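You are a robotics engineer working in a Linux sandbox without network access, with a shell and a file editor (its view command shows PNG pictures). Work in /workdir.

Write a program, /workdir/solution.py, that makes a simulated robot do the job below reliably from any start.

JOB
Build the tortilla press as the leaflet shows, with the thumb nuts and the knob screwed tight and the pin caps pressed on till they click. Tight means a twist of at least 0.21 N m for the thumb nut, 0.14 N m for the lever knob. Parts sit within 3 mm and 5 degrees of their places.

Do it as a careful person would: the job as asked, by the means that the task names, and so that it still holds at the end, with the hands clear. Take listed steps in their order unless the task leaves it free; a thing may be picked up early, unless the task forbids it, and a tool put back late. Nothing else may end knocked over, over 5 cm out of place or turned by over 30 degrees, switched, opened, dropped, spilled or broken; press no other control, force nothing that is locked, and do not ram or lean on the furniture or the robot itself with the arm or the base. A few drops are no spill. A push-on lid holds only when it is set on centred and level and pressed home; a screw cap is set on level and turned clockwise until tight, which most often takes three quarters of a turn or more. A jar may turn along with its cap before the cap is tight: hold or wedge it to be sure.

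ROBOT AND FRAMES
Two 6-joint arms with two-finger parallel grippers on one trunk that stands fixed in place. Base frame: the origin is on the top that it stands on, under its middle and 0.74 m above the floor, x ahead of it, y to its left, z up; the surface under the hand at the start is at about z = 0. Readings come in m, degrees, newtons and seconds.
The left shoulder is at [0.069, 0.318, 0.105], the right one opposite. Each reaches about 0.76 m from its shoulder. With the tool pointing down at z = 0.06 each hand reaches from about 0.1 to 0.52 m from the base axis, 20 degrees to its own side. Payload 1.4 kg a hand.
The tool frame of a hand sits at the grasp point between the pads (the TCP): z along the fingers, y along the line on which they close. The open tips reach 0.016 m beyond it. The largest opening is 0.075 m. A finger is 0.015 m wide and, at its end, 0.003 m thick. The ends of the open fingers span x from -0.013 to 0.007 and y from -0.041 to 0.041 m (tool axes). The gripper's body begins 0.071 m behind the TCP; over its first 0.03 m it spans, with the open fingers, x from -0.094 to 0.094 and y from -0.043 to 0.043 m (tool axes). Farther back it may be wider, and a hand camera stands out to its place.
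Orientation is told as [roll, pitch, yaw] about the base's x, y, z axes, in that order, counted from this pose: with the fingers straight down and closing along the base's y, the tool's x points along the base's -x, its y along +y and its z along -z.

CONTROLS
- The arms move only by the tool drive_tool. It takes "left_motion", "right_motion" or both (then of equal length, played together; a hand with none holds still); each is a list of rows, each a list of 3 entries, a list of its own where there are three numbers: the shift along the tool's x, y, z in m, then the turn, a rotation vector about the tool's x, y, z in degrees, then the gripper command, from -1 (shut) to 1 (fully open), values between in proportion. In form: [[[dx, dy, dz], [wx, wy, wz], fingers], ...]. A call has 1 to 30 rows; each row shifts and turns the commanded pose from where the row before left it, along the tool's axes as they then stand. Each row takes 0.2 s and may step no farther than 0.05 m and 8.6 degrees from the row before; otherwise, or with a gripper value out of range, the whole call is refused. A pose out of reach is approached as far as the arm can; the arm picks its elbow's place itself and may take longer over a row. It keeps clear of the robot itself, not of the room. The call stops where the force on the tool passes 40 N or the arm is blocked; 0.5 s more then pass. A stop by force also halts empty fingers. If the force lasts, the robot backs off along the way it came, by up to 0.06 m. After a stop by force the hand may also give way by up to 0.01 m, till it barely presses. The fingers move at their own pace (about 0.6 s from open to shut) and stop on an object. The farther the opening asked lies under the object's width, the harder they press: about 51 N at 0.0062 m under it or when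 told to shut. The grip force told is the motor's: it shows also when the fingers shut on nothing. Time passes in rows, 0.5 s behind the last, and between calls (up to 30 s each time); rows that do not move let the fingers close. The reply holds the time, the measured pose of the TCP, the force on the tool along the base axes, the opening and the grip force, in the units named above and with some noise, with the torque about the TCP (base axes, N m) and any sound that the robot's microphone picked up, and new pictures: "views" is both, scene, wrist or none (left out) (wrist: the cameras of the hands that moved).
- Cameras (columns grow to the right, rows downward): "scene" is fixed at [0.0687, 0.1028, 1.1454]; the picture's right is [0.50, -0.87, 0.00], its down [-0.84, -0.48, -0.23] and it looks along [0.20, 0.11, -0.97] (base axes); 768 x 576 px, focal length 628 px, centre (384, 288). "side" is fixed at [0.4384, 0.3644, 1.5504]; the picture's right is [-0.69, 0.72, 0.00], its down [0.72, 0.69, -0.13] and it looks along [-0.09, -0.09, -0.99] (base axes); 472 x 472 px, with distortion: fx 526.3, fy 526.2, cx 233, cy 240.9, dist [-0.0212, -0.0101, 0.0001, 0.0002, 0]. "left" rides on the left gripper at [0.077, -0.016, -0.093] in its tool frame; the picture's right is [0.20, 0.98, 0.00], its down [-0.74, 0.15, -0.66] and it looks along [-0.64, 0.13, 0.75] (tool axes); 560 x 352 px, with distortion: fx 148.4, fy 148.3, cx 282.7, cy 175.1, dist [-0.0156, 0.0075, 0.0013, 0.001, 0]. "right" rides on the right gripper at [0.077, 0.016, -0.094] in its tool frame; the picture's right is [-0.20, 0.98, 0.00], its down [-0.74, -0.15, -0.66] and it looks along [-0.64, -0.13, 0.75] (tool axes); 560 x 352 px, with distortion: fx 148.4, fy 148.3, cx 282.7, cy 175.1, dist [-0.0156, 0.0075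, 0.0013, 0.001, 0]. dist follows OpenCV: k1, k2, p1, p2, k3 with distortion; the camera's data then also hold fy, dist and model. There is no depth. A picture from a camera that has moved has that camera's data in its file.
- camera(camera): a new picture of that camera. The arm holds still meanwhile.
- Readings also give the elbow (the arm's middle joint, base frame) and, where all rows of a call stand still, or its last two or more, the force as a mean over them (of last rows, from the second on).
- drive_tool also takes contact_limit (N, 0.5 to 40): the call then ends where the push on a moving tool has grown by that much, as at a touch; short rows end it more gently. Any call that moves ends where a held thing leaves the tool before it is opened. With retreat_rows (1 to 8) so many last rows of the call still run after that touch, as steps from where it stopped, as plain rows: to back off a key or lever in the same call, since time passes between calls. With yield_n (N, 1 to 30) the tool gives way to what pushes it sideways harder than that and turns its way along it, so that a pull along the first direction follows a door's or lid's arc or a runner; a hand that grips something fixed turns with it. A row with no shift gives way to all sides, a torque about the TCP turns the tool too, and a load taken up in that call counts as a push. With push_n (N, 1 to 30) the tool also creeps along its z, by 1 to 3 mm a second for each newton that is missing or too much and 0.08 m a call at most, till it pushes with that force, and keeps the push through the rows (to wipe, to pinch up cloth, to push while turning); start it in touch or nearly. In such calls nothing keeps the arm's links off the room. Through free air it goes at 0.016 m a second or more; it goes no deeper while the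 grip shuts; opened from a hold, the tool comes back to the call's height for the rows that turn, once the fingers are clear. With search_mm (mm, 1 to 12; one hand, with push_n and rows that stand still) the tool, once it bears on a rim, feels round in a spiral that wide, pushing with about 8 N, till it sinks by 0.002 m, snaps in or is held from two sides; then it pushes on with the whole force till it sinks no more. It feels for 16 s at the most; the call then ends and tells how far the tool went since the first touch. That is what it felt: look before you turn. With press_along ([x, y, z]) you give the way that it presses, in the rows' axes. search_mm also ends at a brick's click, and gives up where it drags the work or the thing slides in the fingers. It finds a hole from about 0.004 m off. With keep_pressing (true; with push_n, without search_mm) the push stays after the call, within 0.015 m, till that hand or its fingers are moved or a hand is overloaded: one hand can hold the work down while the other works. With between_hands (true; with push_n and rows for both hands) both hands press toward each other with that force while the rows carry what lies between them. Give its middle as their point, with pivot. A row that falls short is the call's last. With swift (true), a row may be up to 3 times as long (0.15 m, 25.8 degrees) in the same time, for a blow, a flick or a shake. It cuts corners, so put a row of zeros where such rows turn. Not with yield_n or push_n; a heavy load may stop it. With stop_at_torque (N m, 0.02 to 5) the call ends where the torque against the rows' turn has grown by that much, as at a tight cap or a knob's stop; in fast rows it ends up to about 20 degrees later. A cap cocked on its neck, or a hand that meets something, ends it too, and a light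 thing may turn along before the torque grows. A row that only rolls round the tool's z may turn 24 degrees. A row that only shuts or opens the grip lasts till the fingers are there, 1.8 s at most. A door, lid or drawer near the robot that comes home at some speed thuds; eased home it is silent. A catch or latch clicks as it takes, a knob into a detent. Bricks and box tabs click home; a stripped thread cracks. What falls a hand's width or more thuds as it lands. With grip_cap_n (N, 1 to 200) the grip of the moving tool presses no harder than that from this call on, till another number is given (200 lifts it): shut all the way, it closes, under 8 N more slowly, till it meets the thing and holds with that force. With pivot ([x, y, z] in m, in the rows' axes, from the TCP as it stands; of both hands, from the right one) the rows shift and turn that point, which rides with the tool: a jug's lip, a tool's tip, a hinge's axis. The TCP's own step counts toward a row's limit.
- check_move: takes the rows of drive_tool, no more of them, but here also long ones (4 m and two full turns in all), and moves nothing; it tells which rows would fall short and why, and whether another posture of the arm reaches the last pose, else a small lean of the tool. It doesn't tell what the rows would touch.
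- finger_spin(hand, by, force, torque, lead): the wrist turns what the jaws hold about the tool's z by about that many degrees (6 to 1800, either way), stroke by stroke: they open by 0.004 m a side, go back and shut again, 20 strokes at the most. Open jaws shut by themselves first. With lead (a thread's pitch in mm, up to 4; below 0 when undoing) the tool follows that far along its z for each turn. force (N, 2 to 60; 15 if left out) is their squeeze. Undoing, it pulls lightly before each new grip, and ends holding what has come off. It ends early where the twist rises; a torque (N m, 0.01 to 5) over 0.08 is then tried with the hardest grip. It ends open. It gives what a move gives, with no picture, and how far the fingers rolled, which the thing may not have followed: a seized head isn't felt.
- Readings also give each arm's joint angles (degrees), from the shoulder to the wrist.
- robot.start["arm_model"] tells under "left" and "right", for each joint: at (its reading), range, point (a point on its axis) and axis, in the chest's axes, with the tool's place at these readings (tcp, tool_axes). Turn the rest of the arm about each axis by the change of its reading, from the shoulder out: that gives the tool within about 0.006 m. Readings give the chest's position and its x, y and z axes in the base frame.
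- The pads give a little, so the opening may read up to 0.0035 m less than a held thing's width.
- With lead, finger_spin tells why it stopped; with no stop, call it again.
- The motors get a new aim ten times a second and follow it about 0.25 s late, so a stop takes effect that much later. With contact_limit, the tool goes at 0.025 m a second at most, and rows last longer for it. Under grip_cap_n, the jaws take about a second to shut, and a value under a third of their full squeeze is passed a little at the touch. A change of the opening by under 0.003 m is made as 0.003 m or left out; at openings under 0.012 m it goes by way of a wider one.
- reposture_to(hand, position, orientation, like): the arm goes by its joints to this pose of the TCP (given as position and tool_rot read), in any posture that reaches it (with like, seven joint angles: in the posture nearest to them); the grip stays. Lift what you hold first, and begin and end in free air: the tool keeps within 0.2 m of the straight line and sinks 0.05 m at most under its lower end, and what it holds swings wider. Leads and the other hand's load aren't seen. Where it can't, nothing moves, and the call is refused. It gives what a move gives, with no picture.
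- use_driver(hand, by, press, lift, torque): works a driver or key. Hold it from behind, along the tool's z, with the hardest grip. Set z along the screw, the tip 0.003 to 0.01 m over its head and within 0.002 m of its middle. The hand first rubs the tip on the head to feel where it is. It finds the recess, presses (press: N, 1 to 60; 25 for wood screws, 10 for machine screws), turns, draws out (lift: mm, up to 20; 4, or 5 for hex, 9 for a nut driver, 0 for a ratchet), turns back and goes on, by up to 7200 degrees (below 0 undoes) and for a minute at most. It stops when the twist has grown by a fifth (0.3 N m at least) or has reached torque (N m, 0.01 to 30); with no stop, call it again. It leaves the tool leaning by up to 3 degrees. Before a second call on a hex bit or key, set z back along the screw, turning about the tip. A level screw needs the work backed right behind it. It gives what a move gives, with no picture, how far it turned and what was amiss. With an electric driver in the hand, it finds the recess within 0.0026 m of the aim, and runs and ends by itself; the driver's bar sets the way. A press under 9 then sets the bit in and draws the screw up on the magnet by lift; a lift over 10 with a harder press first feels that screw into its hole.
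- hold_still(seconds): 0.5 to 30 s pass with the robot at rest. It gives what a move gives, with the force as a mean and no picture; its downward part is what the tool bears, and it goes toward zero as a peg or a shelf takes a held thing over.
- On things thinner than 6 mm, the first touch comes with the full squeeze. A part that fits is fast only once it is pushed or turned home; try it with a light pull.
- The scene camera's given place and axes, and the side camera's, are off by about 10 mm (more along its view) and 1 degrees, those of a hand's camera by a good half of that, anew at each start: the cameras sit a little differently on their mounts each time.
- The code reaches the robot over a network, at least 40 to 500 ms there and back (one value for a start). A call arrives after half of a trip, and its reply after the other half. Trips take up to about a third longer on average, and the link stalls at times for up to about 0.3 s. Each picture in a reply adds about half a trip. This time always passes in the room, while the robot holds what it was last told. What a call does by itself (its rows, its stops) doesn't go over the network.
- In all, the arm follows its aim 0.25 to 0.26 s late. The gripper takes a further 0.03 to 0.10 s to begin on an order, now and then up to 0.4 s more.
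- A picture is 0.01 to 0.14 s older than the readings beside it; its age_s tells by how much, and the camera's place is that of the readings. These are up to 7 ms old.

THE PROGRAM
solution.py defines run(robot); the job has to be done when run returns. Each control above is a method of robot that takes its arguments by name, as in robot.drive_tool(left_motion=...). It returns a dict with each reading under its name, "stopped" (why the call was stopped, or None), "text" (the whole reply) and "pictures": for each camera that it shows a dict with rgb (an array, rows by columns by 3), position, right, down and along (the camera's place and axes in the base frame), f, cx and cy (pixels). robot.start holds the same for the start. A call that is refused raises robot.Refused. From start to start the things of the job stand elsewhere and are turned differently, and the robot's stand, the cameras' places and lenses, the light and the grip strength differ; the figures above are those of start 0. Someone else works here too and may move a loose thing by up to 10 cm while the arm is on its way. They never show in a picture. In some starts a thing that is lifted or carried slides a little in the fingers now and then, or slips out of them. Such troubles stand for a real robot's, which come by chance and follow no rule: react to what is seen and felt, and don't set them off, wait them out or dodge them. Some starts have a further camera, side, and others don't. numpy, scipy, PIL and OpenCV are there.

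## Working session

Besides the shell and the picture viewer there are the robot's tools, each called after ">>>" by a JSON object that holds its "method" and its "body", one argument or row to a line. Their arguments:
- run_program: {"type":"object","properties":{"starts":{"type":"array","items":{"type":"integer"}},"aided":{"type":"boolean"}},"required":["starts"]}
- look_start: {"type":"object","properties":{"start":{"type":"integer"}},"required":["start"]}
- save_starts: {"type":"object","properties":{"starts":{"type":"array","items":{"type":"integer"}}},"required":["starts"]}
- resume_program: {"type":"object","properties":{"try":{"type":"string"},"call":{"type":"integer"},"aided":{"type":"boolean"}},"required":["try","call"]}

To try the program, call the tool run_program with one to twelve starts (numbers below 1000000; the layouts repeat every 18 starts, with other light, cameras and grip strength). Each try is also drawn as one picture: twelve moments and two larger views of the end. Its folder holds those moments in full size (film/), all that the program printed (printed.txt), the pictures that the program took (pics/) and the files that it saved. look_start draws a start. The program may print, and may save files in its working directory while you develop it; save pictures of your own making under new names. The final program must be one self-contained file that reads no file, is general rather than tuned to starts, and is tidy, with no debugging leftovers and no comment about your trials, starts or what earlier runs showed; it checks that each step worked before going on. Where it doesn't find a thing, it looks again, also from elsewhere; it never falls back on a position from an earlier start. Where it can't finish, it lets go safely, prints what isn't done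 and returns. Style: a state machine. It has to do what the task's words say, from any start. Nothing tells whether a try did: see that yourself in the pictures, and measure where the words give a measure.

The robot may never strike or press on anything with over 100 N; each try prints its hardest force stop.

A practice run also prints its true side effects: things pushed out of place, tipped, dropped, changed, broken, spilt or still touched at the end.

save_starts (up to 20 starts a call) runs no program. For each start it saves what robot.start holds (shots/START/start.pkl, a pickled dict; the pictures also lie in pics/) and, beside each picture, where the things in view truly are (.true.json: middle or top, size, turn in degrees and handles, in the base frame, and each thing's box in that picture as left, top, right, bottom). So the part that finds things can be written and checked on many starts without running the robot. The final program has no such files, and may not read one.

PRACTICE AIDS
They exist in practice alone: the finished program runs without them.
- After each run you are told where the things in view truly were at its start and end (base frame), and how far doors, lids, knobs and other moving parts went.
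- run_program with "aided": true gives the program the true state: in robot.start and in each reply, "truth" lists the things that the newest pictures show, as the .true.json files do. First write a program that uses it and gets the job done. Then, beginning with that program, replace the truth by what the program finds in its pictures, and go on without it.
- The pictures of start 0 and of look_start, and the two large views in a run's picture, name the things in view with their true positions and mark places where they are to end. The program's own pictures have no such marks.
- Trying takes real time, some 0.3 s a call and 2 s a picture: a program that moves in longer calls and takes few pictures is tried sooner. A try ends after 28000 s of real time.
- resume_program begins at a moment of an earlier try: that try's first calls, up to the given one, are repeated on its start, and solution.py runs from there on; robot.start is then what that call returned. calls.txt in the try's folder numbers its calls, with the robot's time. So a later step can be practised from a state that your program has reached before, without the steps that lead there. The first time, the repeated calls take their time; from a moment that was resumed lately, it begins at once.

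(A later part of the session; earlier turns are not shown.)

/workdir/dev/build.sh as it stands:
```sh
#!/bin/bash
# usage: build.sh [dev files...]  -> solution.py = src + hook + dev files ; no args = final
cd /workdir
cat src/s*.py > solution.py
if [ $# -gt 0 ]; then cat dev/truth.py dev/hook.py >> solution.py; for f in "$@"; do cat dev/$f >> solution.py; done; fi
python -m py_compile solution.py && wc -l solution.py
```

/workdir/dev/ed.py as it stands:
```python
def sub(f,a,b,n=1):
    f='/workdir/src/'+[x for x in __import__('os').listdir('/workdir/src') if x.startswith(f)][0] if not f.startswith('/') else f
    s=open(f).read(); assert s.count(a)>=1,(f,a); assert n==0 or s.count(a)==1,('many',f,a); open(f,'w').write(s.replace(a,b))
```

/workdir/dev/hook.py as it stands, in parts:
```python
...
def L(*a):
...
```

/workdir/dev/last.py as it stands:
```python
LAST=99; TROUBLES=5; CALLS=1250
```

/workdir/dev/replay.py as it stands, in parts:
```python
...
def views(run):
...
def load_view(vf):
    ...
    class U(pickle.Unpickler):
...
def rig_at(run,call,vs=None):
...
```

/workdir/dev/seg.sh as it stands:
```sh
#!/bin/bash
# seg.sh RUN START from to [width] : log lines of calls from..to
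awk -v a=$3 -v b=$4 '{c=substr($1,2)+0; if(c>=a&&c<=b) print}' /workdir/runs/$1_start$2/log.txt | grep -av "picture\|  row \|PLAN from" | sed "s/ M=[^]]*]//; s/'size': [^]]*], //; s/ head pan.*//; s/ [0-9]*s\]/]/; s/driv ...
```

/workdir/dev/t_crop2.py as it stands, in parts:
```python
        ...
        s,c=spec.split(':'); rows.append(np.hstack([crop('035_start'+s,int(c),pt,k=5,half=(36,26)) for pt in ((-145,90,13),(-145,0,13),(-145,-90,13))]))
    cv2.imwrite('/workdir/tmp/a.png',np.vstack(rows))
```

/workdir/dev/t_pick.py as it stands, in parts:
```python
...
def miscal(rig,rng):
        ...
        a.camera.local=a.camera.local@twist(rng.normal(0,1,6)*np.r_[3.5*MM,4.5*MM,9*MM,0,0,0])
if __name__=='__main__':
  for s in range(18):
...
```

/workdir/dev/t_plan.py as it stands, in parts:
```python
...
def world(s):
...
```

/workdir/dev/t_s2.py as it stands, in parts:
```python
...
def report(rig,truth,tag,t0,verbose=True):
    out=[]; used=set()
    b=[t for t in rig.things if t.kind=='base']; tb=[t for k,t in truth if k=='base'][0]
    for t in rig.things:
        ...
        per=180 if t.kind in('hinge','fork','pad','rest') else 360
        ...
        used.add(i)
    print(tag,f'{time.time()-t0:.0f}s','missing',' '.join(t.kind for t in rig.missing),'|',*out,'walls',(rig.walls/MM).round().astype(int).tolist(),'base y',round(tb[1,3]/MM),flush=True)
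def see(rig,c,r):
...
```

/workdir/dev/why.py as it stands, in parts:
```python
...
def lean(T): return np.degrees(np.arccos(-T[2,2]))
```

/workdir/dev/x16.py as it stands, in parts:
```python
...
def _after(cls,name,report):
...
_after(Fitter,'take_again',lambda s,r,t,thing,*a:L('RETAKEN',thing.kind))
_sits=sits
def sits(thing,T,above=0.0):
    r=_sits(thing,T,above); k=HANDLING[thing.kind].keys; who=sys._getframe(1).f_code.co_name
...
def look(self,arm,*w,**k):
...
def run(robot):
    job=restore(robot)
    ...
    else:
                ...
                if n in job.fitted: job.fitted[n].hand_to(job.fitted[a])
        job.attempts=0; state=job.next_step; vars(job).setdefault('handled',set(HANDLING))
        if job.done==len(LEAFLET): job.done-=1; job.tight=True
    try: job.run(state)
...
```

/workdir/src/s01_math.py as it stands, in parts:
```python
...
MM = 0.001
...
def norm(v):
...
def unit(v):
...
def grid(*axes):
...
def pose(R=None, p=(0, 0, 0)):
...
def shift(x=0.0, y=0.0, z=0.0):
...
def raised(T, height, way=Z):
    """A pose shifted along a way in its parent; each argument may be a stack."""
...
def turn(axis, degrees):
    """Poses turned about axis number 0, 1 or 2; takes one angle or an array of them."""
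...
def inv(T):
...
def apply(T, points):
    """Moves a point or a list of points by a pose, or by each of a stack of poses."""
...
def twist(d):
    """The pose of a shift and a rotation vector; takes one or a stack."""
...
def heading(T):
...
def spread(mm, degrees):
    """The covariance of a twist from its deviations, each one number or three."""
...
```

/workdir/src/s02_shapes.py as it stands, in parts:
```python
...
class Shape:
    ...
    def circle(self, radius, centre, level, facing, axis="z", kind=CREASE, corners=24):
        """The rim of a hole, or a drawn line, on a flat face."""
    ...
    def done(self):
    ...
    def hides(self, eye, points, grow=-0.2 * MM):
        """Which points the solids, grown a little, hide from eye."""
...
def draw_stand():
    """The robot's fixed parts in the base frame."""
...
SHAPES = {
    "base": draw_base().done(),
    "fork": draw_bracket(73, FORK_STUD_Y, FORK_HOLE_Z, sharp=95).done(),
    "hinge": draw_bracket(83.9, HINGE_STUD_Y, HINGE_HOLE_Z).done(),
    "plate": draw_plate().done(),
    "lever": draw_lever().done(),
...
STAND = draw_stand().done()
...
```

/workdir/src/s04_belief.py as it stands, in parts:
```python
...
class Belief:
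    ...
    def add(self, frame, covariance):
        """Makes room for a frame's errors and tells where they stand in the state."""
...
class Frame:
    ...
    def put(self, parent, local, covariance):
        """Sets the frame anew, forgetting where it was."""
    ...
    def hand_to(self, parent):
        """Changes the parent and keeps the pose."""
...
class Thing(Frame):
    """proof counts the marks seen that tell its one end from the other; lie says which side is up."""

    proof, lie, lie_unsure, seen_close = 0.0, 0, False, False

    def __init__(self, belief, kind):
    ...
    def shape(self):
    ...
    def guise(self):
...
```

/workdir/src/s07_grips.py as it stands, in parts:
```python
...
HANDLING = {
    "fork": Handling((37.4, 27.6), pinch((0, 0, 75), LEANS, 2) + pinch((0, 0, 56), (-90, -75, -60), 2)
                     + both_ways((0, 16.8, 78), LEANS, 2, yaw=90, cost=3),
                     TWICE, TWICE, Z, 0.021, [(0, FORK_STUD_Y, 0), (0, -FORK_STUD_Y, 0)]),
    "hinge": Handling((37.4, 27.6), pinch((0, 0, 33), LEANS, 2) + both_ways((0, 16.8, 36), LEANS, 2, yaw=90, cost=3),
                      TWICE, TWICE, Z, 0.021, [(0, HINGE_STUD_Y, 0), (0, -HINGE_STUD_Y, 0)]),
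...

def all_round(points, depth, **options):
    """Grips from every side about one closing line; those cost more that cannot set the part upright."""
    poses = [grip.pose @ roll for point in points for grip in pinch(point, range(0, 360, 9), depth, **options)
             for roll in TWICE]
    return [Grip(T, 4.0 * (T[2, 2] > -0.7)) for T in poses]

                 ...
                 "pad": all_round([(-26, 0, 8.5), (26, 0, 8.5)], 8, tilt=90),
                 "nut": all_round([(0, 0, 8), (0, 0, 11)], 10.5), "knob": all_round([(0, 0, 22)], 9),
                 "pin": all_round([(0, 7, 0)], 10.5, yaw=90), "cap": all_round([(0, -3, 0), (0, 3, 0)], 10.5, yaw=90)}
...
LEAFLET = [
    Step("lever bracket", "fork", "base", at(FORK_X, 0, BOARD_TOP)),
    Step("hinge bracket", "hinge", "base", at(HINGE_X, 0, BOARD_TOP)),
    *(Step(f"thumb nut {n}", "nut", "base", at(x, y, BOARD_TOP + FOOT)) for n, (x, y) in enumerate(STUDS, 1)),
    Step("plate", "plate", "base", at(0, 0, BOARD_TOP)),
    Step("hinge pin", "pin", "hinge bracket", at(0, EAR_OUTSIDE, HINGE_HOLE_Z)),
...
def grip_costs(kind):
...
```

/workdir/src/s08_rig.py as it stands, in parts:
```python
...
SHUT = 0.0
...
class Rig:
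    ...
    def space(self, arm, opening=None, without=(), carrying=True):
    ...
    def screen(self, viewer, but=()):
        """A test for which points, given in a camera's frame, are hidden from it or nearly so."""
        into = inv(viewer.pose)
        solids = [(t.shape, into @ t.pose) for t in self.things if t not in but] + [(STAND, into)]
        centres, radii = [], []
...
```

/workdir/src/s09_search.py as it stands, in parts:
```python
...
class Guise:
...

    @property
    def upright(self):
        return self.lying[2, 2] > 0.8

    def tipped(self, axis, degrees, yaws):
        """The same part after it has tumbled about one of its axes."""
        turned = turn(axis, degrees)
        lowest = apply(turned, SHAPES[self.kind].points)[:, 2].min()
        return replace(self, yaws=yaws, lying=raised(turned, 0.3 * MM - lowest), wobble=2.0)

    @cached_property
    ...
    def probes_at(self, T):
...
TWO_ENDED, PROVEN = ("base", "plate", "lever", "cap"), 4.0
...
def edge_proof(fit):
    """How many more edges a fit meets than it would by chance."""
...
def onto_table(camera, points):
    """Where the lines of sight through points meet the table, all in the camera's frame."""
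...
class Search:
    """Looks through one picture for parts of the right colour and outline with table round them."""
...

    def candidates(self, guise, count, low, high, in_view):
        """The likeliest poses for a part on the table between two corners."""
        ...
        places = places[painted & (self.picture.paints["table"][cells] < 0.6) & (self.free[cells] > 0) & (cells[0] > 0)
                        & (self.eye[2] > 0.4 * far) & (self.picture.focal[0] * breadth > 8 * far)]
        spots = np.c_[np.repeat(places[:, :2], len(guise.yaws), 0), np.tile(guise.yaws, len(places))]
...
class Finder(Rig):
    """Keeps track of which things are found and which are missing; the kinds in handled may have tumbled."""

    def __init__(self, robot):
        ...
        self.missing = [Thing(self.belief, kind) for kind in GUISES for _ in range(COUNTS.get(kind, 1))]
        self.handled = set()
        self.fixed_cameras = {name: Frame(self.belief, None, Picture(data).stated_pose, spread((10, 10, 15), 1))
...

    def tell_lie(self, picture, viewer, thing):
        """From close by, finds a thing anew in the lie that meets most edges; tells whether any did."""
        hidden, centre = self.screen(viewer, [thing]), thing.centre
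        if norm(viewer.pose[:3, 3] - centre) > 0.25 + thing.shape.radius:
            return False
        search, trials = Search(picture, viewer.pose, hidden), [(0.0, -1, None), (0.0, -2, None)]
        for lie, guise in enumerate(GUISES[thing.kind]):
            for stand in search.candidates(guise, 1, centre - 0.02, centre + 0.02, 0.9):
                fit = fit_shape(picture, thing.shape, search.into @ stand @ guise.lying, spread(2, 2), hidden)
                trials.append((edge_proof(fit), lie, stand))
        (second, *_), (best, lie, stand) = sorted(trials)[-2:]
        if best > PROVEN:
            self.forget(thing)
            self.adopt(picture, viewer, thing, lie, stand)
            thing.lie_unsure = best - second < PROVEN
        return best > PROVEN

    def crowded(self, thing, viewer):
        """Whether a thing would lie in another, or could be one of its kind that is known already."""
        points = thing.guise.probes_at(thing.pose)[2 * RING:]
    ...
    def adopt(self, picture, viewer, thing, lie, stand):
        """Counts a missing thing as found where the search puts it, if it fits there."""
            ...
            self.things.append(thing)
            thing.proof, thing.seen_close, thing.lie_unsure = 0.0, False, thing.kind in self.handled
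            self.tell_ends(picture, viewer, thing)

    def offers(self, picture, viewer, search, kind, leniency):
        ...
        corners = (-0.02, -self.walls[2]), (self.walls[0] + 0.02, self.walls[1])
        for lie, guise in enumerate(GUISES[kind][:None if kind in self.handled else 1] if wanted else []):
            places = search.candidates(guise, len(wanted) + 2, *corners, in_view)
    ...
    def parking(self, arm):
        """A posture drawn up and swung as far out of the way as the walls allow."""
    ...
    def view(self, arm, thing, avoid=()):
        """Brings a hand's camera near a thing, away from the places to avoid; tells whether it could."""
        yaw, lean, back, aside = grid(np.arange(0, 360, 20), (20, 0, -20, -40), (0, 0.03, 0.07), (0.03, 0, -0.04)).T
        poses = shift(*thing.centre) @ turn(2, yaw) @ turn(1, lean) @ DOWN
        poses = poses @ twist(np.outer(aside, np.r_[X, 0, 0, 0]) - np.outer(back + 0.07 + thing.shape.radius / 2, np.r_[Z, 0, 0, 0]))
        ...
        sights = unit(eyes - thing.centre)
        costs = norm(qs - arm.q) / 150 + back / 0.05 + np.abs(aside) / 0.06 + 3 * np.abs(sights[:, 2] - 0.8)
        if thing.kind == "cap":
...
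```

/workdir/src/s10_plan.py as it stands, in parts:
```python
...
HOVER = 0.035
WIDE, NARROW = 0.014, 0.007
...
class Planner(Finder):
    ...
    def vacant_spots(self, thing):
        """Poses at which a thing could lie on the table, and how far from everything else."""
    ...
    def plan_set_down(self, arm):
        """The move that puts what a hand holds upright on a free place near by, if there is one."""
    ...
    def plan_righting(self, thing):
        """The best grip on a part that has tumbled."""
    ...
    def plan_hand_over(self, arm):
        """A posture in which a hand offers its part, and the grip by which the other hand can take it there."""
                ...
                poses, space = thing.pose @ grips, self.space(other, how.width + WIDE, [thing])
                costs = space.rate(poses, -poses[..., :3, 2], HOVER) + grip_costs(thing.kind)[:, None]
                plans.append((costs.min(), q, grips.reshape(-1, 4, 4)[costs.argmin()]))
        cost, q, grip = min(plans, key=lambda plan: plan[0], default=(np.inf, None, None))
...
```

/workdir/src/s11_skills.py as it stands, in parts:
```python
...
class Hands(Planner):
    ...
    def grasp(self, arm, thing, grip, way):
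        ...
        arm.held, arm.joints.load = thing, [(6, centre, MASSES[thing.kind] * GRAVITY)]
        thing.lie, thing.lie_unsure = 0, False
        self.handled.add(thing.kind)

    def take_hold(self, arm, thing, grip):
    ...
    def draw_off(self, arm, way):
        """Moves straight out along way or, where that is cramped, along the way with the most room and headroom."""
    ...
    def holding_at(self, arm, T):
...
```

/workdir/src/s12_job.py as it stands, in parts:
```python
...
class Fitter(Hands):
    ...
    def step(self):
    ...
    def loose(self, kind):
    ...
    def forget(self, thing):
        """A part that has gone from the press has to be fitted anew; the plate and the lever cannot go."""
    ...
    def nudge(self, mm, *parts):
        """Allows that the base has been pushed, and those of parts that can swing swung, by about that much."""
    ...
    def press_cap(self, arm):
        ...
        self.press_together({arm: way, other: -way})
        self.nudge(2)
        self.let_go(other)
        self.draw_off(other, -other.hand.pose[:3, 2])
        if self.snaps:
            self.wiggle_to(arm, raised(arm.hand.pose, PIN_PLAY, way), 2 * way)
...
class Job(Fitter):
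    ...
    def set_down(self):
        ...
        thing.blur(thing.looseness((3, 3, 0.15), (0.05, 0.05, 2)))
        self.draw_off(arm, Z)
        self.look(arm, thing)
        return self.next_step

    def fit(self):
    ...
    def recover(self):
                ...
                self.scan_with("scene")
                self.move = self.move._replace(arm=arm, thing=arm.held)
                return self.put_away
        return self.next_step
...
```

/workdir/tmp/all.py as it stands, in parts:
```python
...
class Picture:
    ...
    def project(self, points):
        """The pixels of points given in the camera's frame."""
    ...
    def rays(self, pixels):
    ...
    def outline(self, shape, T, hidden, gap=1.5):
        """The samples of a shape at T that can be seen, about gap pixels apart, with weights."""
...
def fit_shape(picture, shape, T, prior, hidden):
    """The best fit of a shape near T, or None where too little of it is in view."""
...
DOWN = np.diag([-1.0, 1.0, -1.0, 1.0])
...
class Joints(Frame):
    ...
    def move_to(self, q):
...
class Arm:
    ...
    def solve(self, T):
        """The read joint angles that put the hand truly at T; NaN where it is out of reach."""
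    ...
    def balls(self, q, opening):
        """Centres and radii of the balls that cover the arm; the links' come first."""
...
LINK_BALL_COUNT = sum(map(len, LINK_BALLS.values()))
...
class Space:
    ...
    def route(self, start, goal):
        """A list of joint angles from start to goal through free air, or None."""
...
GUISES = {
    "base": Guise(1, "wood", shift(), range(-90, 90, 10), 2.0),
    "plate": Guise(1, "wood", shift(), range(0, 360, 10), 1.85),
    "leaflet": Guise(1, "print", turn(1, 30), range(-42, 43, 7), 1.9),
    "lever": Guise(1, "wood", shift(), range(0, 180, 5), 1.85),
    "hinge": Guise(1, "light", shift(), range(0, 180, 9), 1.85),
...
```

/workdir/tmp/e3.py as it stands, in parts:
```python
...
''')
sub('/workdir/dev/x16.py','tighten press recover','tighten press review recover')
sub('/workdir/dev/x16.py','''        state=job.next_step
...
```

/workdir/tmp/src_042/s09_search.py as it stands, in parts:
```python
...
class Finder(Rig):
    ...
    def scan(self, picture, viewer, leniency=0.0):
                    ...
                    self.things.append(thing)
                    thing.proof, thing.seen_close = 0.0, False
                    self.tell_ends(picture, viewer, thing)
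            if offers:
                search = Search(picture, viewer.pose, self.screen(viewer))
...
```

```bash
cd /workdir/dev; export OMP_NUM_THREADS=1; python - <<'E'
from ed import *
sub('s12','''                self.move = self.move._replace(arm=arm, thing=arm.held)
''','')
E
cat > t_tumble.py <<'E'
from t_pick import *
def goto(rig,arm,q,op=None):
    ok=rig.space(arm,op).route(arm.q,q) is not None; arm.joints.move_to(q); return ok
def trial(s,kind,lie,rng):
    rig=world(s); miscal(rig,rng); rig.reply=dict(rig.reply,t=float(rng.integers(1000)))
    for a in rig.arms: a.joints.move_to(rig.parking(a))
    ts=[t for t in rig.things if t.kind==kind]; t=ts[rng.integers(len(ts))]; how=HANDLING[kind]
    spots,room=rig.vacant_spots(t); d=norm(spots[:,:3,3]-t.centre)+rng.uniform(0,0.03,len(spots)); sp=spots[d.argmin()]
    t.lie=lie; t.local=shift(*sp[:2,3])@turn(2,heading(sp))@t.guise.lying; t.local=raised(t.local,1,(sp[:3,3]-t.centre)*(1,1,0))
    try: m=rig.plan_righting(t)
    except Trouble: return 'NOPICK'
    arm=m.arm; o=f"{m.cost:.0f}"
    arm.joints.move_to(arm.solve(raised(t.pose@m.grip,HOVER,m.way))); t.put(arm.hand,inv(m.grip),spread(1,1)); arm.held=t; arm.width=how.width; t.lie=0
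    d=rig.plan_set_down(arm)
    if d is None:
        try: q,grip=rig.plan_hand_over(arm)
        except Trouble: return o+f'NOPASS({lean(m.grip):.0f})'
        if not goto(rig,arm,q): return o+'NOROUTE1'
        other=rig.other(arm); way=-(t.pose@grip)[:3,2]
        if not goto(rig,other,other.solve(raised(t.pose@grip,HOVER,way)),how.width+WIDE): return o+'NOROUTE2'
        other.joints.move_to(other.solve(t.pose@grip)); t.hand_to(other.hand); other.held=t; other.width=how.width; arm.held=None; o+='h'
        arm.joints.move_to(arm.solve(raised(arm.hand.pose,HOVER,-arm.hand.pose[:3,2]))) 
        if np.isnan(arm.q).any() or not goto(rig,arm,rig.parking(arm)): o+='NOPARK'; arm.joints.move_to(rig.parking(arm))
        arm=other; d=rig.plan_set_down(arm)
        if d is None: return o+'NODOWN'
    if not goto(rig,arm,arm.solve(rig.holding_at(arm,raised(d.place,0.02)))): o+='NOROUTE3'
    return o+f"/{d.cost:.0f}"
if __name__=='__main__':
  for kind in sys.argv[1:]:
    for lie,g in enumerate(GUISES[kind]):
        if g.upright: continue
        rng=np.random.default_rng(lie); t0=time.time()
        print(kind,lie,*[trial(s,kind,lie,rng) for s in (0,3,4,7,9,12,14,16)],f'{time.time()-t0:.0f}s',flush=True)
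E
(timeout 560 python t_tumble.py nut cap pad hinge > ../tmp/o1.txt 2>&1 &  timeout 560 python t_tumble.py knob pin lever fork > ../tmp/o2.txt 2>&1; wait); cat ../tmp/o1.txt ../tmp/o2.txt
```

```text
nut 1 4h/1 4h/1 4h/1 4h/1 5h/1 4h/1 4h/1 4h/1 48s
nut 2 4h/1 4h/1 4h/1 1h/1 4h/1 4h/1 4h/1 1h/1 72s
nut 3 4h/1 1hNODOWN 4h/1 1hNODOWN 1h/1 4h/1 4h/1 1h/1 72s
cap 1 1/1 2/2 1/1 2/1 2/1 1/1 1/1 1/1 13s
pad 1 4h/1 4h/1 4h/1 4h/1 4h/1 4h/1 4h/1 4h/1 33s
hinge 1 NOPICK 9h/2 4h/2 4h/2 4h/1 NOPICK 5h/2 4h/2 22s
knob 1 4h/1 4h/1 4h/1 4h/1 4h/2 4h/1 4h/1 4h/1 43s
knob 2 4h/1 4h/1 1/1 1/0 4h/1 5h/2 1/0 4h/1 44s
knob 3 5h/1 0/1 4h/2 0/0 0/0 3/1 0/0 0/1 25s
pin 2 1/1 1/1 1/1 1/1 1/1 1/1 1/1 2/2 9s
lever 1 4h/2 4h/2 4h/2 4h/2 4h/3 4h/2 4h/1 4h/2 32s
lever 2 4h/2 4h/1 4h/2 4h/2 4h/2 4h/2 6h/2 4h/2 30s
fork 1 1/1 4h/2 4h/2 1/0 4h/1 1/1 4h/1 4h/1 22s
```

```bash
cd /workdir/dev; export OMP_NUM_THREADS=1; python - <<'E'
from ed import *
sub('s07','''def all_round(points, depth, **options):
    """Grips from every side about one closing line; those cost more that cannot set the part upright."""''','''def all_round(points, depth, steep=0.7, **options):
    """Grips from every side about one closing line; those cost more that are not steep enough to set a part upright."""''')
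sub('s07',"4.0 * (T[2, 2] > -0.7))","4.0 * (-T[2, 2] < steep))")
sub('s07','''all_round([(0, 0, 8), (0, 0, 11)], 10.5)''','''all_round([(0, 0, 8)], 10.5, steep=0.9)''')
sub('s10',"-poses[..., :3, 2], HOVER) + grip_costs(thing.kind)[:, None]\n                plans","-poses[..., :3, 2], HOVER) + 3 * grip_costs(thing.kind)[:, None]\n                plans")
E
python - <<'E'
s=open('/workdir/dev/x16.py').read()
s=s.replace("        if job.done==len(LEAFLET)","        for t in job.loose(globals().get('FORGET')): job.forget(t)\n        if job.done==len(LEAFLET)")
s=s.replace("_sits=sits\n","_after(Finder,'tell_lie',lambda s,r,t,p,v,th:L('LIE',r,th.kind,th.lie,'unsure',th.lie_unsure,f'{t:.1f}s'))\n_sits=sits\n")
open('/workdir/dev/x16.py','w').write(s)
E
echo "LAST=6; TROUBLES=4; CALLS=700; FORGET='nut'" > last.py; bash build.sh last.py x16.py
```

```text
3143 solution.py
```

>>> {"method": "resume_program", "body": {
  "try": "042_start89",
  "call": 405,
  "aided": true
}}

```text
start 89: the program ran to its end; ended at 1405 s after 298 calls; force stops 0; side effects: press lever bracket is still touched; picture: runs/043_start89/film.png
truly, at the start (base frame, m): press base middle [0.361, 0.238, 0.021], turned -93.0 degrees; hinge bracket middle [0.187, 0.519, 0.025], turned -30.0 degrees; lever bracket middle [0.136, -0.068, 0.046], turned 97.0 degrees; pressing plate middle [0.454, 0.619, 0.031], turned 2.0 degrees; pivot pin middle [0.329, 0.42, 0.011], turned 25.0 degrees; wear pad middle [0.354, -0.06, 0.009], turned -18.0 degrees; press lever middle [0.367, -0.238, 0.017], turned -126.0 degrees; pivot pin middle [0.389, 0.411, 0.011], turned 25.0 degrees; thumb nut middle [0.136, 0.189, 0.008], turned -96.0 degrees; thumb nut middle [0.451, 0.461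, 0.008], turned -73.0 degrees; thumb nut middle [0.479, 0.045, 0.008], turned -172.0 degrees; thumb nut middle [0.267, 0.04, 0.008], turned -105.0 degrees; pin cap middle [0.356, 0.078, 0.011], turned -20.0 degrees; pin cap middle [0.402, 0.072, 0.011], turned -40.0 degrees; lever knob middle [0.496, -0.048, 0.017], turned -126.0 degrees; pin rest middle [0.357, 0.405, 0.007], turned -98.0 degrees
truly, at the end (base frame, m): press base middle [0.361, 0.238, 0.021], turned -93.0 degrees; hinge bracket middle [0.479, 0.233, 0.051], turned -94.0 degrees; lever bracket middle [0.243, 0.245, 0.072], turned -93.0 degrees; pressing plate middle [0.454, 0.619, 0.031], turned 2.0 degrees; pivot pin middle [0.329, 0.42, 0.011], turned 25.0 degrees; wear pad middle [0.354, -0.06, 0.009], turned -18.0 degrees; press lever middle [0.367, -0.238, 0.017], turned -126.0 degrees; pivot pin middle [0.389, 0.411, 0.011], turned 25.0 degrees; thumb nut middle [0.135, 0.232, 0.008], turned 88.0 degrees; thumb nut middle [0.24, 0.187, 0.037], turned -171.0 degrees; thumb nut middle [0.482, 0.3, 0.037], turned -165.0 degrees; thumb nut middle [0.246, 0.301, 0.037], turned -24.0 degrees; pin cap middle [0.356, 0.078, 0.011], turned -20.0 degrees; pin cap middle [0.402, 0.072, 0.011], turned -40.0 degrees; lever knob middle [0.496, -0.048, 0.017], turned -126.0 degrees; pin rest middle [0.357, 0.405, 0.007], turned -98.0 degrees
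thumb nut 4: the left hand met something
```

```bash
cd /workdir/dev; cat sum.sh; grep -E "STATE|TROUBLE|LIE|SCAN|MOVE|FORGET|ABORT" ../runs/043_start89/log.txt | cut -c1-170 | head -50; cat ../runs/043_start89/printed.txt
```

```text
#!/bin/bash
# sum.sh RUN [start] : one-screen digest of a run's logs
for d in /workdir/runs/$1_start${2:-*}; do echo "== $(basename $d) $(tail -1 $d/log.txt | cut -d' ' -f1,2)"
python3 - $d/log.txt <<'P'
import sys,re
o=''; work=0; strokes=0
for l in open(sys.argv[1],errors='ignore'):
    if not l.startswith('['): o+='\n'+l.rstrip()[:150]; continue
    c=l.split()[0][1:]; b=l.split('] ',1)[-1].strip(); w=b.split() or ['']
    if w[0]=='MOVE': o+=f' {c}:{w[1][0].upper()}{float(w[2]):.1f}'+('~' if 'relay' in b else ''); work=0
    elif w[0]=='WORK': work+=1
    elif w[0]=='SHORT': o+=f' s{w[1]}'+(f'x{work}' if work>4 else ''); work=0
    elif w[0]=='SITS': o+=('/' if w[1]=='insert' else ' L')+w[3]+('' if w[2]=='True' else '!')
    elif w[0]=='SCREWED': o+=f' T{w[2]}x{strokes}'; strokes=0
    elif w[0]=='ASIDE': o+=' a'+b.replace(']','').split()[-1]+('' if w[2]=='True' else '?')
    elif w[0]=='RETAKEN': o+=' RETAKEN'
    elif b.startswith('STATE tick'): o+=' ['+b[15:].replace('thumb ','').replace(' bracket','B')+']'
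    elif w[0]=='STATE': o+=' '+w[1].upper() if w[1] in('recover','press','give_up','finish','refit') else ''
    elif w[0] in('TROUBLE','FORGET'): o+=f'\n  {c} {b[:110]}\n   '
    elif 'stop_at_torque' in b and ('stopped in' not in b or 'torque' in b.split('stopped in')[1]) and 'out of reach' not in b: strokes+=1
    elif 'heard' in b: o+=' ('+re.search(r'heard: [^|]*',b)[0][7:].strip()+')'
    elif w[0]!='ASK' and (m:=re.search(r'(stopped in|(left|right) hand out of reach).*',b)): o+=f'\n  {c} '+m[0][:110].replace('approached as far as the arm can','')+'\n   '
print(o.replace('\n   \n','\n'))
P
done
[405 0s] FORGET nut [126.1  221.53   7.79]
[405 0s] STATE choose thumb nut 4
[406 0s] SCAN found [('nut', [126.0, 221.0])] missing [] 1.4s
[409 1027s] FORGET nut [125.69 221.28   7.8 ]
[409 1027s] LIE True nut 0 unsure True 0.3s
[409 1027s] SCAN found [] missing [] 0.7s
[411 1029s] FORGET nut [127.5  222.36   7.79]
[411 1029s] LIE True nut 1 unsure True 0.3s
[411 1029s] SCAN found [] missing [] 0.7s
[414 1041s] FORGET nut [127.78 222.79   7.61]
[414 1041s] LIE True nut 1 unsure False 0.3s
[414 1041s] SCAN found [] missing [] 0.6s
[416 1044s] SCAN found [] missing [] 0.4s
[422 1052s] MOVE left 5.72 relay [127.55 223.1    7.77] way [0. 0. 1.] grip [  0.  -0.  -2.   0.   0. 180.] 6.2s
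[422 1052s] STATE fetch thumb nut 4
[424 1060s] FORGET nut [127.55 222.99   7.78]
[425 1061s] SCAN found [] missing ['nut'] 0.6s
[425 1061s] STATE choose thumb nut 4
[426 1061s] SCAN found [] missing ['nut'] 1.2s
[428 1066s] SCAN found [('nut', [128.0, 222.0])] missing [] 1.0s
[430 1069s] FORGET nut [127.51 222.25   7.79]
[430 1069s] LIE True nut 1 unsure True 0.3s
[430 1069s] SCAN found [] missing [] 0.7s
[432 1071s] FORGET nut [128.18 222.73   7.58]
[432 1071s] LIE True nut 1 unsure True 0.3s
[432 1071s] SCAN found [] missing [] 0.8s
[435 1083s] FORGET nut [128.24 222.85   7.59]
[435 1083s] LIE True nut 1 unsure True 0.2s
[435 1083s] SCAN found [] missing [] 0.5s
[437 1086s] FORGET nut [127.71 223.08   7.69]
[437 1086s] LIE True nut 1 unsure False 0.2s
[437 1086s] SCAN found [] missing [] 0.6s
[443 1093s] MOVE left 8.73 relay [127.2  223.37   7.67] way [0. 0. 1.] grip [  0.   0.  -3.  -0.   0. 180.] 7.1s
[443 1093s] STATE fetch thumb nut 4
[445 1102s] FORGET nut [127.19 223.33   7.67]
[446 1103s] SCAN found [] missing ['nut'] 0.6s
[446 1103s] STATE choose thumb nut 4
[447 1103s] SCAN found [] missing ['nut'] 1.2s
[449 1110s] SCAN found [('nut', [126.0, 221.0])] missing [] 1.5s
[451 1118s] FORGET nut [125.7  221.17   7.8 ]
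[451 1118s] LIE True nut 0 unsure True 0.3s
[451 1118s] SCAN found [] missing [] 0.7s
[453 1120s] FORGET nut [127.59 222.18   7.79]
[453 1120s] LIE True nut 0 unsure True 0.2s
[453 1120s] SCAN found [] missing [] 0.7s
[456 1132s] FORGET nut [127.36 221.86   7.79]
[456 1132s] LIE True nut 1 unsure True 0.3s
[456 1132s] SCAN found [] missing [] 0.6s
[458 1135s] FORGET nut [127.55 223.06   7.7 ]
[458 1135s] LIE True nut 1 unsure True 0.3s
thumb nut 4: the left hand met something
```

```bash
cd /workdir/dev; export OMP_NUM_THREADS=1; ./seg.sh 043 89 407 425 150 | cut -c1-170 | grep -iE "obs|fit|LIE" | head -12; cat > t_inv2.py <<'E'
from replay import *
run='043_start89'; vs=views(run); crops=[]
import shutil,glob
for f in glob.glob('/workdir/runs/042_start89/cp0405*'): shutil.copy(f,'/workdir/runs/043_start89/')
for c in (409,411,414,424,430,432,445,451,453):
    v,p=load_view(vs[c]); q,w,C,H,held=v['arms'][v['camera']]; U=inv(C); sh=SHAPES['nut']; out=[]; row=[]
    pt=apply(U,np.array([0.1275,0.2225,0.0078])); u=p.project(pt).astype(int)
    for lie in (0,1):
        T=U@shift(0.1275,0.2225)@GUISES['nut'][lie].lying; hid=lambda x:np.zeros(len(x),bool)
        f=fit_shape(p,sh,T,spread(2,2),hid); f2=fit_shape(p,sh,T,spread(2,0.3),hid); out.append(f"{lie}: {f.score:.2f}/{f.size:.0f}={edge_proof(f):.1f},{edge_proof(f2):.1f}")
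        im=np.pad(p.rgb,((25,25),(25,25),(0,0)))[u[1]:u[1]+50,u[0]:u[0]+50]; im=cv2.resize(im[...,::-1],None,fx=4,fy=4,interpolation=cv2.INTER_CUBIC)
        if lie:
            V=T@twist(f.offset); i,_=p.outline(sh,V,hid)
            for x in p.project(apply(V,sh.points[i])): cv2.circle(im,(int((x[0]-u[0]+25.5)*4),int((x[1]-u[1]+25.5)*4)),0,(0,255,0),-1)
        row.append(im)
    crops.append(np.vstack(row)); print(c,f"d{norm(pt)/MM:.0f} el{np.degrees(np.arcsin(unit(C[:3,3]-(0.1275,0.2225,0.008))[2])):.0f}",*out)
cv2.imwrite('/workdir/tmp/a.png',np.hstack(crops))
E
python t_inv2.py
```

```text
[409] LIE True nut 0 unsure True 0.3s
[411] LIE True nut 1 unsure True 0.3s
[414] LIE True nut 1 unsure False 0.3s
409 d208 el77 0: 0.52/47=14.0,13.9 1: 0.39/81=13.4,12.1
411 d207 el77 0: 0.49/47=13.0,13.1 1: 0.40/79=14.0,14.2
414 d209 el50 0: 0.59/53=19.4,19.4 1: 0.59/63=23.1,22.6
424 d161 el59 0: 0.42/74=15.1,15.0 1: 0.35/82=10.9,11.3
430 d207 el77 0: 0.46/48=11.5,11.0 1: 0.38/81=12.9,13.0
432 d207 el77 0: 0.49/49=13.2,12.9 1: 0.39/81=14.0,13.5
445 d162 el59 0: 0.41/72=13.8,13.5 1: 0.35/75=10.0,11.0
451 d208 el77 0: 0.48/46=12.1,12.1 1: 0.37/79=11.7,12.3
453 d207 el77 0: 0.46/47=11.6,11.4 1: 0.38/80=12.4,12.6
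```

View /workdir/tmp/a.png

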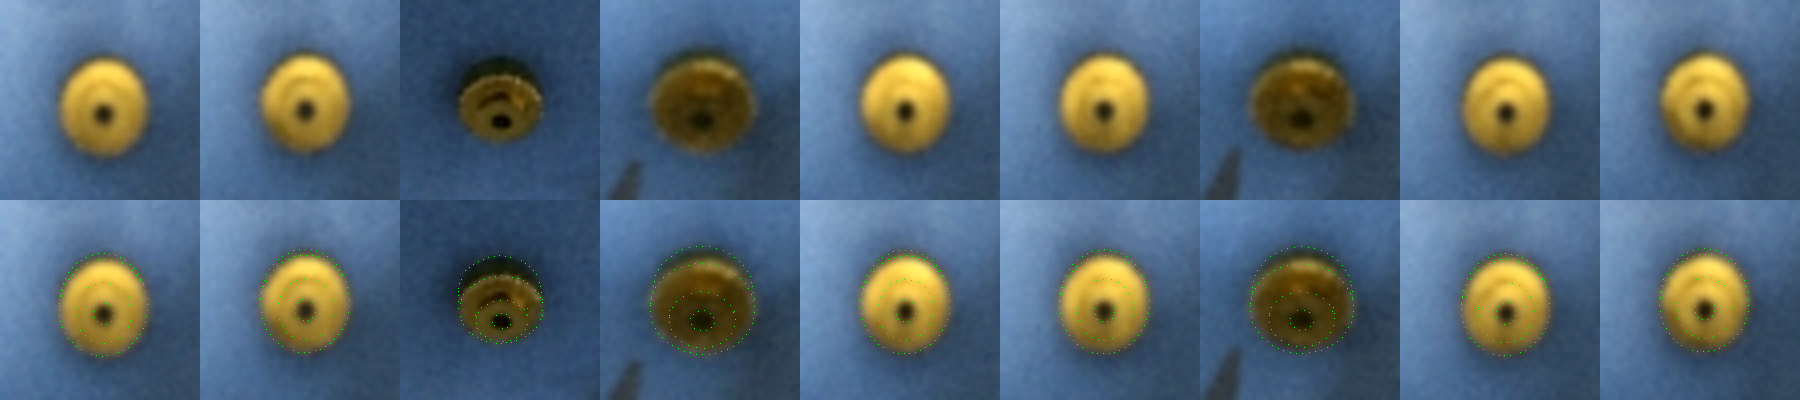

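```bash
cd /workdir/dev; export OMP_NUM_THREADS=1; sed -n '/def paints/,/^$/p;/def edge_peaks/,/^$/p;/def rays/,/^$/p;/def cells/,/^$/p' ../src/s03*.py; sed -n '/^class Picture/,/def project/p' ../src/s03*.py; grep -n "PAINTS" -A8 ../src/s03*.py | head -14
```

```text
    def rays(self, pixels):
        ideal = (np.asarray(pixels, float) - self.centre) / self.focal
        rays = np.c_[ideal, np.ones(len(ideal))]
        for _ in range(5):
            rays[:, :2] += (pixels - self.project(rays)) / self.focal * 0.8
        return rays

    def cells(self, points):
        """The rows and columns in which points of the camera's frame show; zero if they don't."""
        pixels = self.project(points)
        cells = np.rint(pixels).astype(int) * self.shows(points, pixels, 1)[..., None]
        return cells[..., 1], cells[..., 0]

    def paints(self):
        """For the table and each finish of the parts, how well each pixel matches it (0 to 1)."""
        r, g, b = np.moveaxis(cv2.GaussianBlur(self.rgb.astype(np.float32), (0, 0), 0.8), 2, 0)
        light = r + g + b + 30
        blue, red = (b - r) / light, (r - g) / light
        bluish = (blue > 0.1) & (light > 200)
        if bluish.mean() > 0.03:
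            blue -= np.clip(np.median(blue[bluish]) - 0.165, -0.04, 0.05)
        weights = ramp(blue, 0.05, 0.08) * ramp(light, 150, 220)
        table_blue, table_light = ((cv2.blur(value * weights, (61, 61)) + 0.02 * usual)
                                   / (cv2.blur(weights, (61, 61)) + 0.02)
                                   for value, usual in ((blue, 0.165), (light, 350)))
        shade = light / table_light
        table = ramp(blue / table_blue, 0.4, 0.7) * ramp(shade, 0.3, 0.45) * ramp(shade, 1.6, 1.35)
        warm = ramp(blue, -0.04, -0.1)
        grey = (1 - table) * (1 - warm)
        detail = cv2.blur(np.abs(light - cv2.blur(light, (7, 7))), (15, 15)) / cv2.blur(light, (15, 15))
        return {"table": table, "red": ramp(red, 0.12, 0.2), "wood": warm * ramp(red, 0.28, 0.2),
                "dark": np.maximum(grey * ramp(shade, 1.1, 0.85), (1 - warm) * ramp(shade, 0.6, 0.45)),
                "light": grey * ramp(shade, 0.7, 1),
                "print": cv2.erode(ramp(detail, 0.006, 0.014), np.ones((9, 9))) * (1 - table),
                "brass": np.maximum(warm * ramp(red, 0.22, 0.13), ramp(shade, 1.3, 1.6))}

    def edge_peaks(self, pixels, normals, is_line, reach):
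        """Offsets and strengths of the four clearest edges on each normal."""
        steps = np.arange(-reach - 1.5, reach + 1.51, 0.5)
        middle = pixels[:, None] + normals[:, None] * steps[:, None]
        aside = np.c_[normals[:, 1], -normals[:, 0]][:, None]
        a, b, c = (cv2.remap(self.colours, (middle + k * aside).astype(np.float32), None,
                             cv2.INTER_CUBIC, borderMode=cv2.BORDER_REPLICATE) for k in (-1, 0, 1))
        profile = (a + b + c) / 3
        step = norm(profile[:, 4:] - profile[:, :-4]) / 2 + norm(profile[:, 3:-1] - profile[:, 1:-3])
        dip = 2 * (profile[:, 4:, 0] + profile[:, :-4, 0] - 2 * profile[:, 2:-2, 0])
        response = np.where(is_line[:, None], dip, step)
        before, here, after = response[:, :-2], response[:, 1:-1], response[:, 2:]
        strength = np.maximum(here - 1.5 * norm(c - a)[:, 3:-3] - 4, 0) * (here > before) * (here >= after)
        bend = np.maximum(2 * here - before - after, 1e-6)
        offsets = steps[3:-3] + np.clip(0.25 * (after - before) / bend, -0.5, 0.5)
        best = np.argsort(-strength, axis=1)[:, :4]
        dimness = np.clip(140 / (profile[:, :, 0].mean(1, keepdims=True) + 20), 1, 3)
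        return np.take_along_axis(offsets, best, 1), np.take_along_axis(strength, best, 1) * dimness

class Picture:
    def __init__(self, data):
        self.rgb = data["rgb"]
        self.size = np.array(self.rgb.shape[1::-1])
        self.focal = np.array([data["f"], data.get("fy", data["f"])])
        self.centre = np.array([data["cx"], data["cy"]]) + PIXEL_CENTRE
        self.distortion = np.array(data.get("dist", np.zeros(5)), float)
        axes = np.array([data["right"], data["down"], data["along"]]).T
        self.stated_pose = pose(Rotation.from_matrix(axes).as_matrix(), data["position"])
        self.colours = cv2.GaussianBlur(self.rgb.astype(np.float32) @ OPPONENT_COLOURS.T, (0, 0), 0.6)
        self.maps = {}

    def project(self, points):
```

```bash
cd /workdir/dev; export OMP_NUM_THREADS=1; ./seg.sh 043 89 422 425 200 | cut -c1-220 | head; grep -n "def observe" -B2 -A14 hook.py | head -50
```

```text
[422] ASK left [-27. -26. 60. 58. -1. -31.] every row is in reach
[422] MOVE left 5.72 relay [127.55 223.1 7.77] way [0. 0. 1.] grip [0. -0. -2. 0. 0. 180.] 6.2s
[422] STATE fetch thumb nut 4
[423] l n=26 p=[132.26 228.69 54.84] lag=[4.55 5.36 1.56] dq=[0.72 -0.08 -0.55 0.41 2.1 -0.75] F=[4.6, 4.7, 3.3] w=41.3/1.3 
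[424] see base OK 0.43/261 d [-0.1 -1. -0.1 -0. 0. -0.1] sd [0.4 0.42 0.46 0.13 0.13 0.15] 0.09s
[424] see cap OK 0.37/42 d [0. -0. 0. -0. -0. -0.] sd [0.47 0.34 0.44 0.12 0.13 0.64] 0.04s
[424] FORGET nut [127.55 222.99 7.78]
[425] see base OK 0.42/262 d [-0. -0. -0.1 -0. 0. 0. ] sd [0.36 0.32 0.38 0.11 0.12 0.13] 0.10s
[425] see plate OK 0.47/178 d [-0.1 -0.1 -0.2 0. 0. -0. ] sd [0.43 0.6 0.39 0.11 0.08 0.11] 0.05s
[425] see pad OK 0.50/119 d [0.3 0.3 0.4 0. 0.1 -0. ] sd [0.38 0.26 0.25 0.08 0.1 0.15] 0.04s
36-def fit_shape(*a):
37-    f=_fit_shape(*a); DEV.setdefault('fits',[]).append(f); DEV['args']=a; return f
38:def observe(self,picture,viewer,thing,*a,**k):
39-    before=inv(viewer.pose)@thing.pose; t0=time.process_time(); DEV['fits']=[]
40-    fit=_observe(self,picture,viewer,thing,*a,**k); raw=fit or DEV['fits'][0]; _,shape,_,_,hidden=DEV['args']
41-    T=inv(viewer.pose)@thing.pose
42-    if DEV['last'] is not picture:
43-        DEV['last']=picture; DEV['im']=cv2.resize(picture.rgb,None,fx=2,fy=2,interpolation=cv2.INTER_CUBIC); DEV['name']=f"ov{DEV['calls']:04d}_{picture.size[0]}.jpg"
44-    U=T if fit or not raw else before@twist(raw.offset)
45-    i,_=picture.outline(shape,U,hidden,gap=2)
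46-    for u in picture.project(apply(U,shape.rounded(i,inv(U)[:3,3]))): cv2.circle(DEV['im'],(int((u[0]*2+.5)*8),int((u[1]*2+.5)*8)),5,(0,255,0) if fit else (255,0,255),-1,cv2.LINE_AA,3)
47-    _flush()
48-    P=self.belief.relation(viewer,thing)[2]
49-    L('   see',thing.kind,('OK' if fit is DEV['fits'][0] else 'MOVED') if fit else 'NO',' '.join(f'{r.score:.2f}/{r.size:.0f}' if r else '-' for r in DEV['fits']),'d',mmdeg(inv(before)@U).round(1),'sd',np.sqrt(np.diag(P))/np.r_[[MM]*3,[DEG]*3],f'{time.process_time()-t0:.2f}s')
50-    return fit
51-Rig.observe=observe
52-def _aided_things(rig,leaflet=None):
```

```bash
cd /workdir/dev; export OMP_NUM_THREADS=1; sed -n '/^def draw_stand/,/^STAND/p' ../src/s02*.py; cat > t_a.py <<'E'
from replay import *
run='043_start89'; job,v,p=rig_at(run,424); arm=job.arms[0]; t=job.loose('nut') or [x for x in job.missing]; t=t[0]; t.lie=1; t.local=shift(0.1275,0.223)@t.guise.lying
cam=arm.camera; T=inv(cam.pose)@t.pose; pts=t.guise.probes_at(T); print(cam.pose[:3,3], job.screen(cam,[t])(onto_table(cam.pose,pts))[64:].mean(), job.screen(cam,[t])(pts)[64:].mean())
c,r=arm.balls(arm.q,arm.width); d=unit(t.centre-cam.pose[:3,3]); o=c[:LINK_BALL_COUNT]-cam.pose[:3,3]; print((norm(o-np.outer(np.clip(o@d,0,0.16),d))-r[:LINK_BALL_COUNT]).round(3))
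print(STAND.hides(cam.pose[:3,3],apply(cam.pose,pts)).mean())
cv2.imwrite('/workdir/tmp/a.png',p.rgb[...,::-1])
E
python t_a.py
```

```text
def draw_stand():
    """The robot's fixed parts in the base frame."""
    shape = Shape(20).lathe([(52, 0), (52, 115)]).lathe([(25, 115), (25, 400)], (-8, 0))
    shape.prism(oblong(-120, 20, -60, 60), 400, 700)
    for y in (-300, 300):
        shape.prism(oblong(22, 98, y - 103, y + 103), 27, 66)
        shape.lathe([(45, 0), (45, 110)], (60, y))
    return shape


SHAPES = {
    "base": draw_base().done(),
    "fork": draw_bracket(73, FORK_STUD_Y, FORK_HOLE_Z, sharp=95).done(),
    "hinge": draw_bracket(83.9, HINGE_STUD_Y, HINGE_HOLE_Z).done(),
    "plate": draw_plate().done(),
    "lever": draw_lever().done(),
    "pad": draw_pad().done(),
    "nut": draw_nut().done(),
    "knob": draw_knob().done(),
    "pin": draw_pin().done(),
    "cap": draw_cap().done(),
    "rest": draw_rest().done(),
    "leaflet": draw_leaflet().done(),
}
STAND = draw_stand().done()
[0.0468 0.2076 0.1459] 1.0 1.0
[0.038 0.074 0.124 0.17  0.192 0.227 0.199 0.172 0.154 0.148 0.148 0.177 0.137 0.162]
0.7232142857142857
```

View /workdir/tmp/a.png

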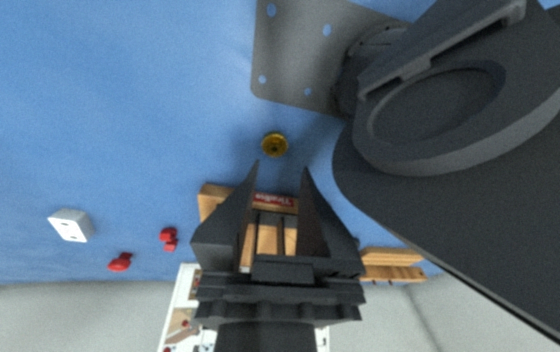

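```bash
cd /workdir/dev; export OMP_NUM_THREADS=1; cat >> t_a.py <<'E'
print(apply(cam.pose,onto_table(cam.pose,p.rays(np.array([[251,94],[340,115],[256,2],[262,79],[307,91]])))).round(3))
E
python t_a.py | tail -5
```

```text
[[ 0.086  0.193  0.   ]
 [ 0.086  0.28  -0.   ]
 [ 0.031  0.191  0.   ]
 [ 0.072  0.201  0.   ]
 [ 0.073  0.241  0.   ]]
```

```bash
cd /workdir/dev; export OMP_NUM_THREADS=1; python - <<'E'
from ed import *
sub('s02','''def draw_stand():
    """The robot's fixed parts in the base frame."""''','''def draw_stand(low, high):
    """The robot's fixed parts in the base frame, with the plates of the arms' feet between two heights."""''')
sub('s02',"y - 103, y + 103), 27, 66)","y - 103, y + 103), low, high)")
sub('s02',"STAND = draw_stand().done()","# The stand as it shows in pictures, and as it is to be kept clear of.\nSEEN_STAND, STAND = draw_stand(0, 4).done(), draw_stand(27, 66).done()")
sub('s08',"+ [(STAND, into)]","+ [(SEEN_STAND, into)]")
sub('s04','''    """proof counts the marks seen that tell its one end from the other; lie says which side is up."""

    proof, lie, lie_unsure, seen_close = 0.0, 0, False, False
''','''    """A part of some kind, lying in the guise numbered lie.

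    proof counts the marks seen that tell its one end from the other, and lie_proofs those for each
    of its guises, if it may have tumbled.
    """

    proof, lie, lie_proofs, seen_close = 0.0, 0, None, False
''')
sub('s04','''    @property
    def centre(self):''','''    @property
    def lie_unsure(self):
        return self.lie_proofs is not None and np.diff(np.sort(self.lie_proofs))[-1] < 2 * PROVEN

    def doubt_lie(self, doubted=True):
        count = len(GUISES[self.kind])
        self.lie_proofs = np.zeros(count) if doubted and count > 1 else None

    @property
    def centre(self):''')
s=open('/workdir/src/s09_search.py').read()
a=s.index("    def tell_lie("); b=s.index("    def crowded(")
s=s[:a]+'''    def tell_lie(self, picture, viewer, thing):
        """In a close and slanting view, weighs the ways in which a thing could lie; tells whether it did."""
        hidden, centre, found = self.screen(viewer, [thing]), thing.centre, {}
        sight = viewer.pose[:3, 3] - centre
        if norm(sight) > 0.26 + thing.shape.radius or unit(sight)[2] > 0.79:
            return False
        search, proofs = Search(picture, viewer.pose, hidden), thing.lie_proofs.copy()
        for lie, guise in enumerate(GUISES[thing.kind]):
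            for stand in search.candidates(guise, 1, centre - 0.02, centre + 0.02, 0.9):
                fit = fit_shape(picture, thing.shape, search.into @ stand @ guise.lying, spread(2, 2), hidden)
                proofs[lie], found[lie] = proofs[lie] + edge_proof(fit), stand
        lie = proofs.argmax()
        if lie in found:
            self.forget(thing)
            self.adopt(picture, viewer, thing, lie, found[lie])
            thing.lie_proofs = proofs
        return lie in found

'''+s[b:]
open('/workdir/src/s09_search.py','w').write(s)
sub('s09',"            thing.proof, thing.seen_close, thing.lie_unsure = 0.0, False, thing.kind in self.handled\n","            thing.proof, thing.seen_close = 0.0, False\n            thing.doubt_lie(thing.kind in self.upset)\n")
sub('s09',"the kinds in handled may","the kinds in upset may")
sub('s09',"self.handled = set()","self.upset = set()")
sub('s09',"if kind in self.handled else 1]","if kind in self.upset else 1]")
sub('s09',"lying=raised(turned, 0.3 * MM - lowest), wobble=2.0)","lying=raised(turned, 0.3 * MM - lowest), bar=self.bar - 0.1, wobble=2.0)")
sub('s09',"(self.eye[2] > 0.4 * far)","(self.eye[2] > slant * far)")
sub('s09',"def candidates(self, guise, count, low, high, in_view):","def candidates(self, guise, count, low, high, in_view, slant=0.4):")
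sub('s09',"centre + 0.02, 0.9):","centre + 0.02, 0.9, slant=0.2):")
sub('s09',"        yaw, lean, back, aside = grid(np.arange(0, 360, 20), (20, 0, -20, -40), (0, 0.03, 0.07), (0.03, 0, -0.04)).T\n",
"        leans, steepness = ((45, 32, 20, 0, -65), 0.5) if thing.lie_unsure else ((20, 0, -20, -40), 0.8)\n        yaw, lean, back, aside = grid(np.arange(0, 360, 20), leans, (0, 0.03, 0.07), (0.03, 0, -0.04)).T\n")
sub('s09',"3 * np.abs(sights[:, 2] - 0.8)","(3 + 5 * thing.lie_unsure) * np.abs(sights[:, 2] - steepness)")
sub('s11',"        thing.lie, thing.lie_unsure = 0, False\n        self.handled.add(thing.kind)\n","        thing.lie, thing.lie_proofs = 0, None\n")
sub('s12',"        self.nudge(2)\n        for arm in self.arms:\n            if arm.opening == SHUT","        self.nudge(2)\n        self.upset.add(self.step.kind)\n        for arm in self.arms:\n            if arm.opening == SHUT")
sub('s12',"        self.draw_off(arm, Z)\n        self.look(arm, thing)\n        return self.next_step\n","        thing.doubt_lie(thing.kind in self.upset)\n        self.draw_off(arm, Z)\n        self.look(arm, thing)\n        return self.next_step\n")
s=open('/workdir/dev/x16.py').read()
s=s.replace("setdefault('handled',set(HANDLING))","setdefault('upset',{globals().get('FORGET')})").replace("'unsure',th.lie_unsure,","th.lie_proofs,'el',round(np.degrees(np.arcsin(unit(v.pose[:3,3]-th.centre)[2]))),'d',round(norm(v.pose[:3,3]-th.centre)/MM),")
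open('/workdir/dev/x16.py','w').write(s)
E
python - <<'E'
from lib import *
for lean in (45,20,-40,-65):
    P=turn(1,lean)@DOWN; eye=apply(P,np.array([0.077,0,-0.093-0.08])); print(lean,np.degrees(np.arcsin(unit(eye)[2])))
E
echo "LAST=6; TROUBLES=3; CALLS=680; FORGET='nut'" > last.py; bash build.sh last.py x16.py
```

```text
45 68.99321056922817
20 86.00678943077185
-40 26.006789430771853
-65 1.0067894307718537
3160 solution.py
```

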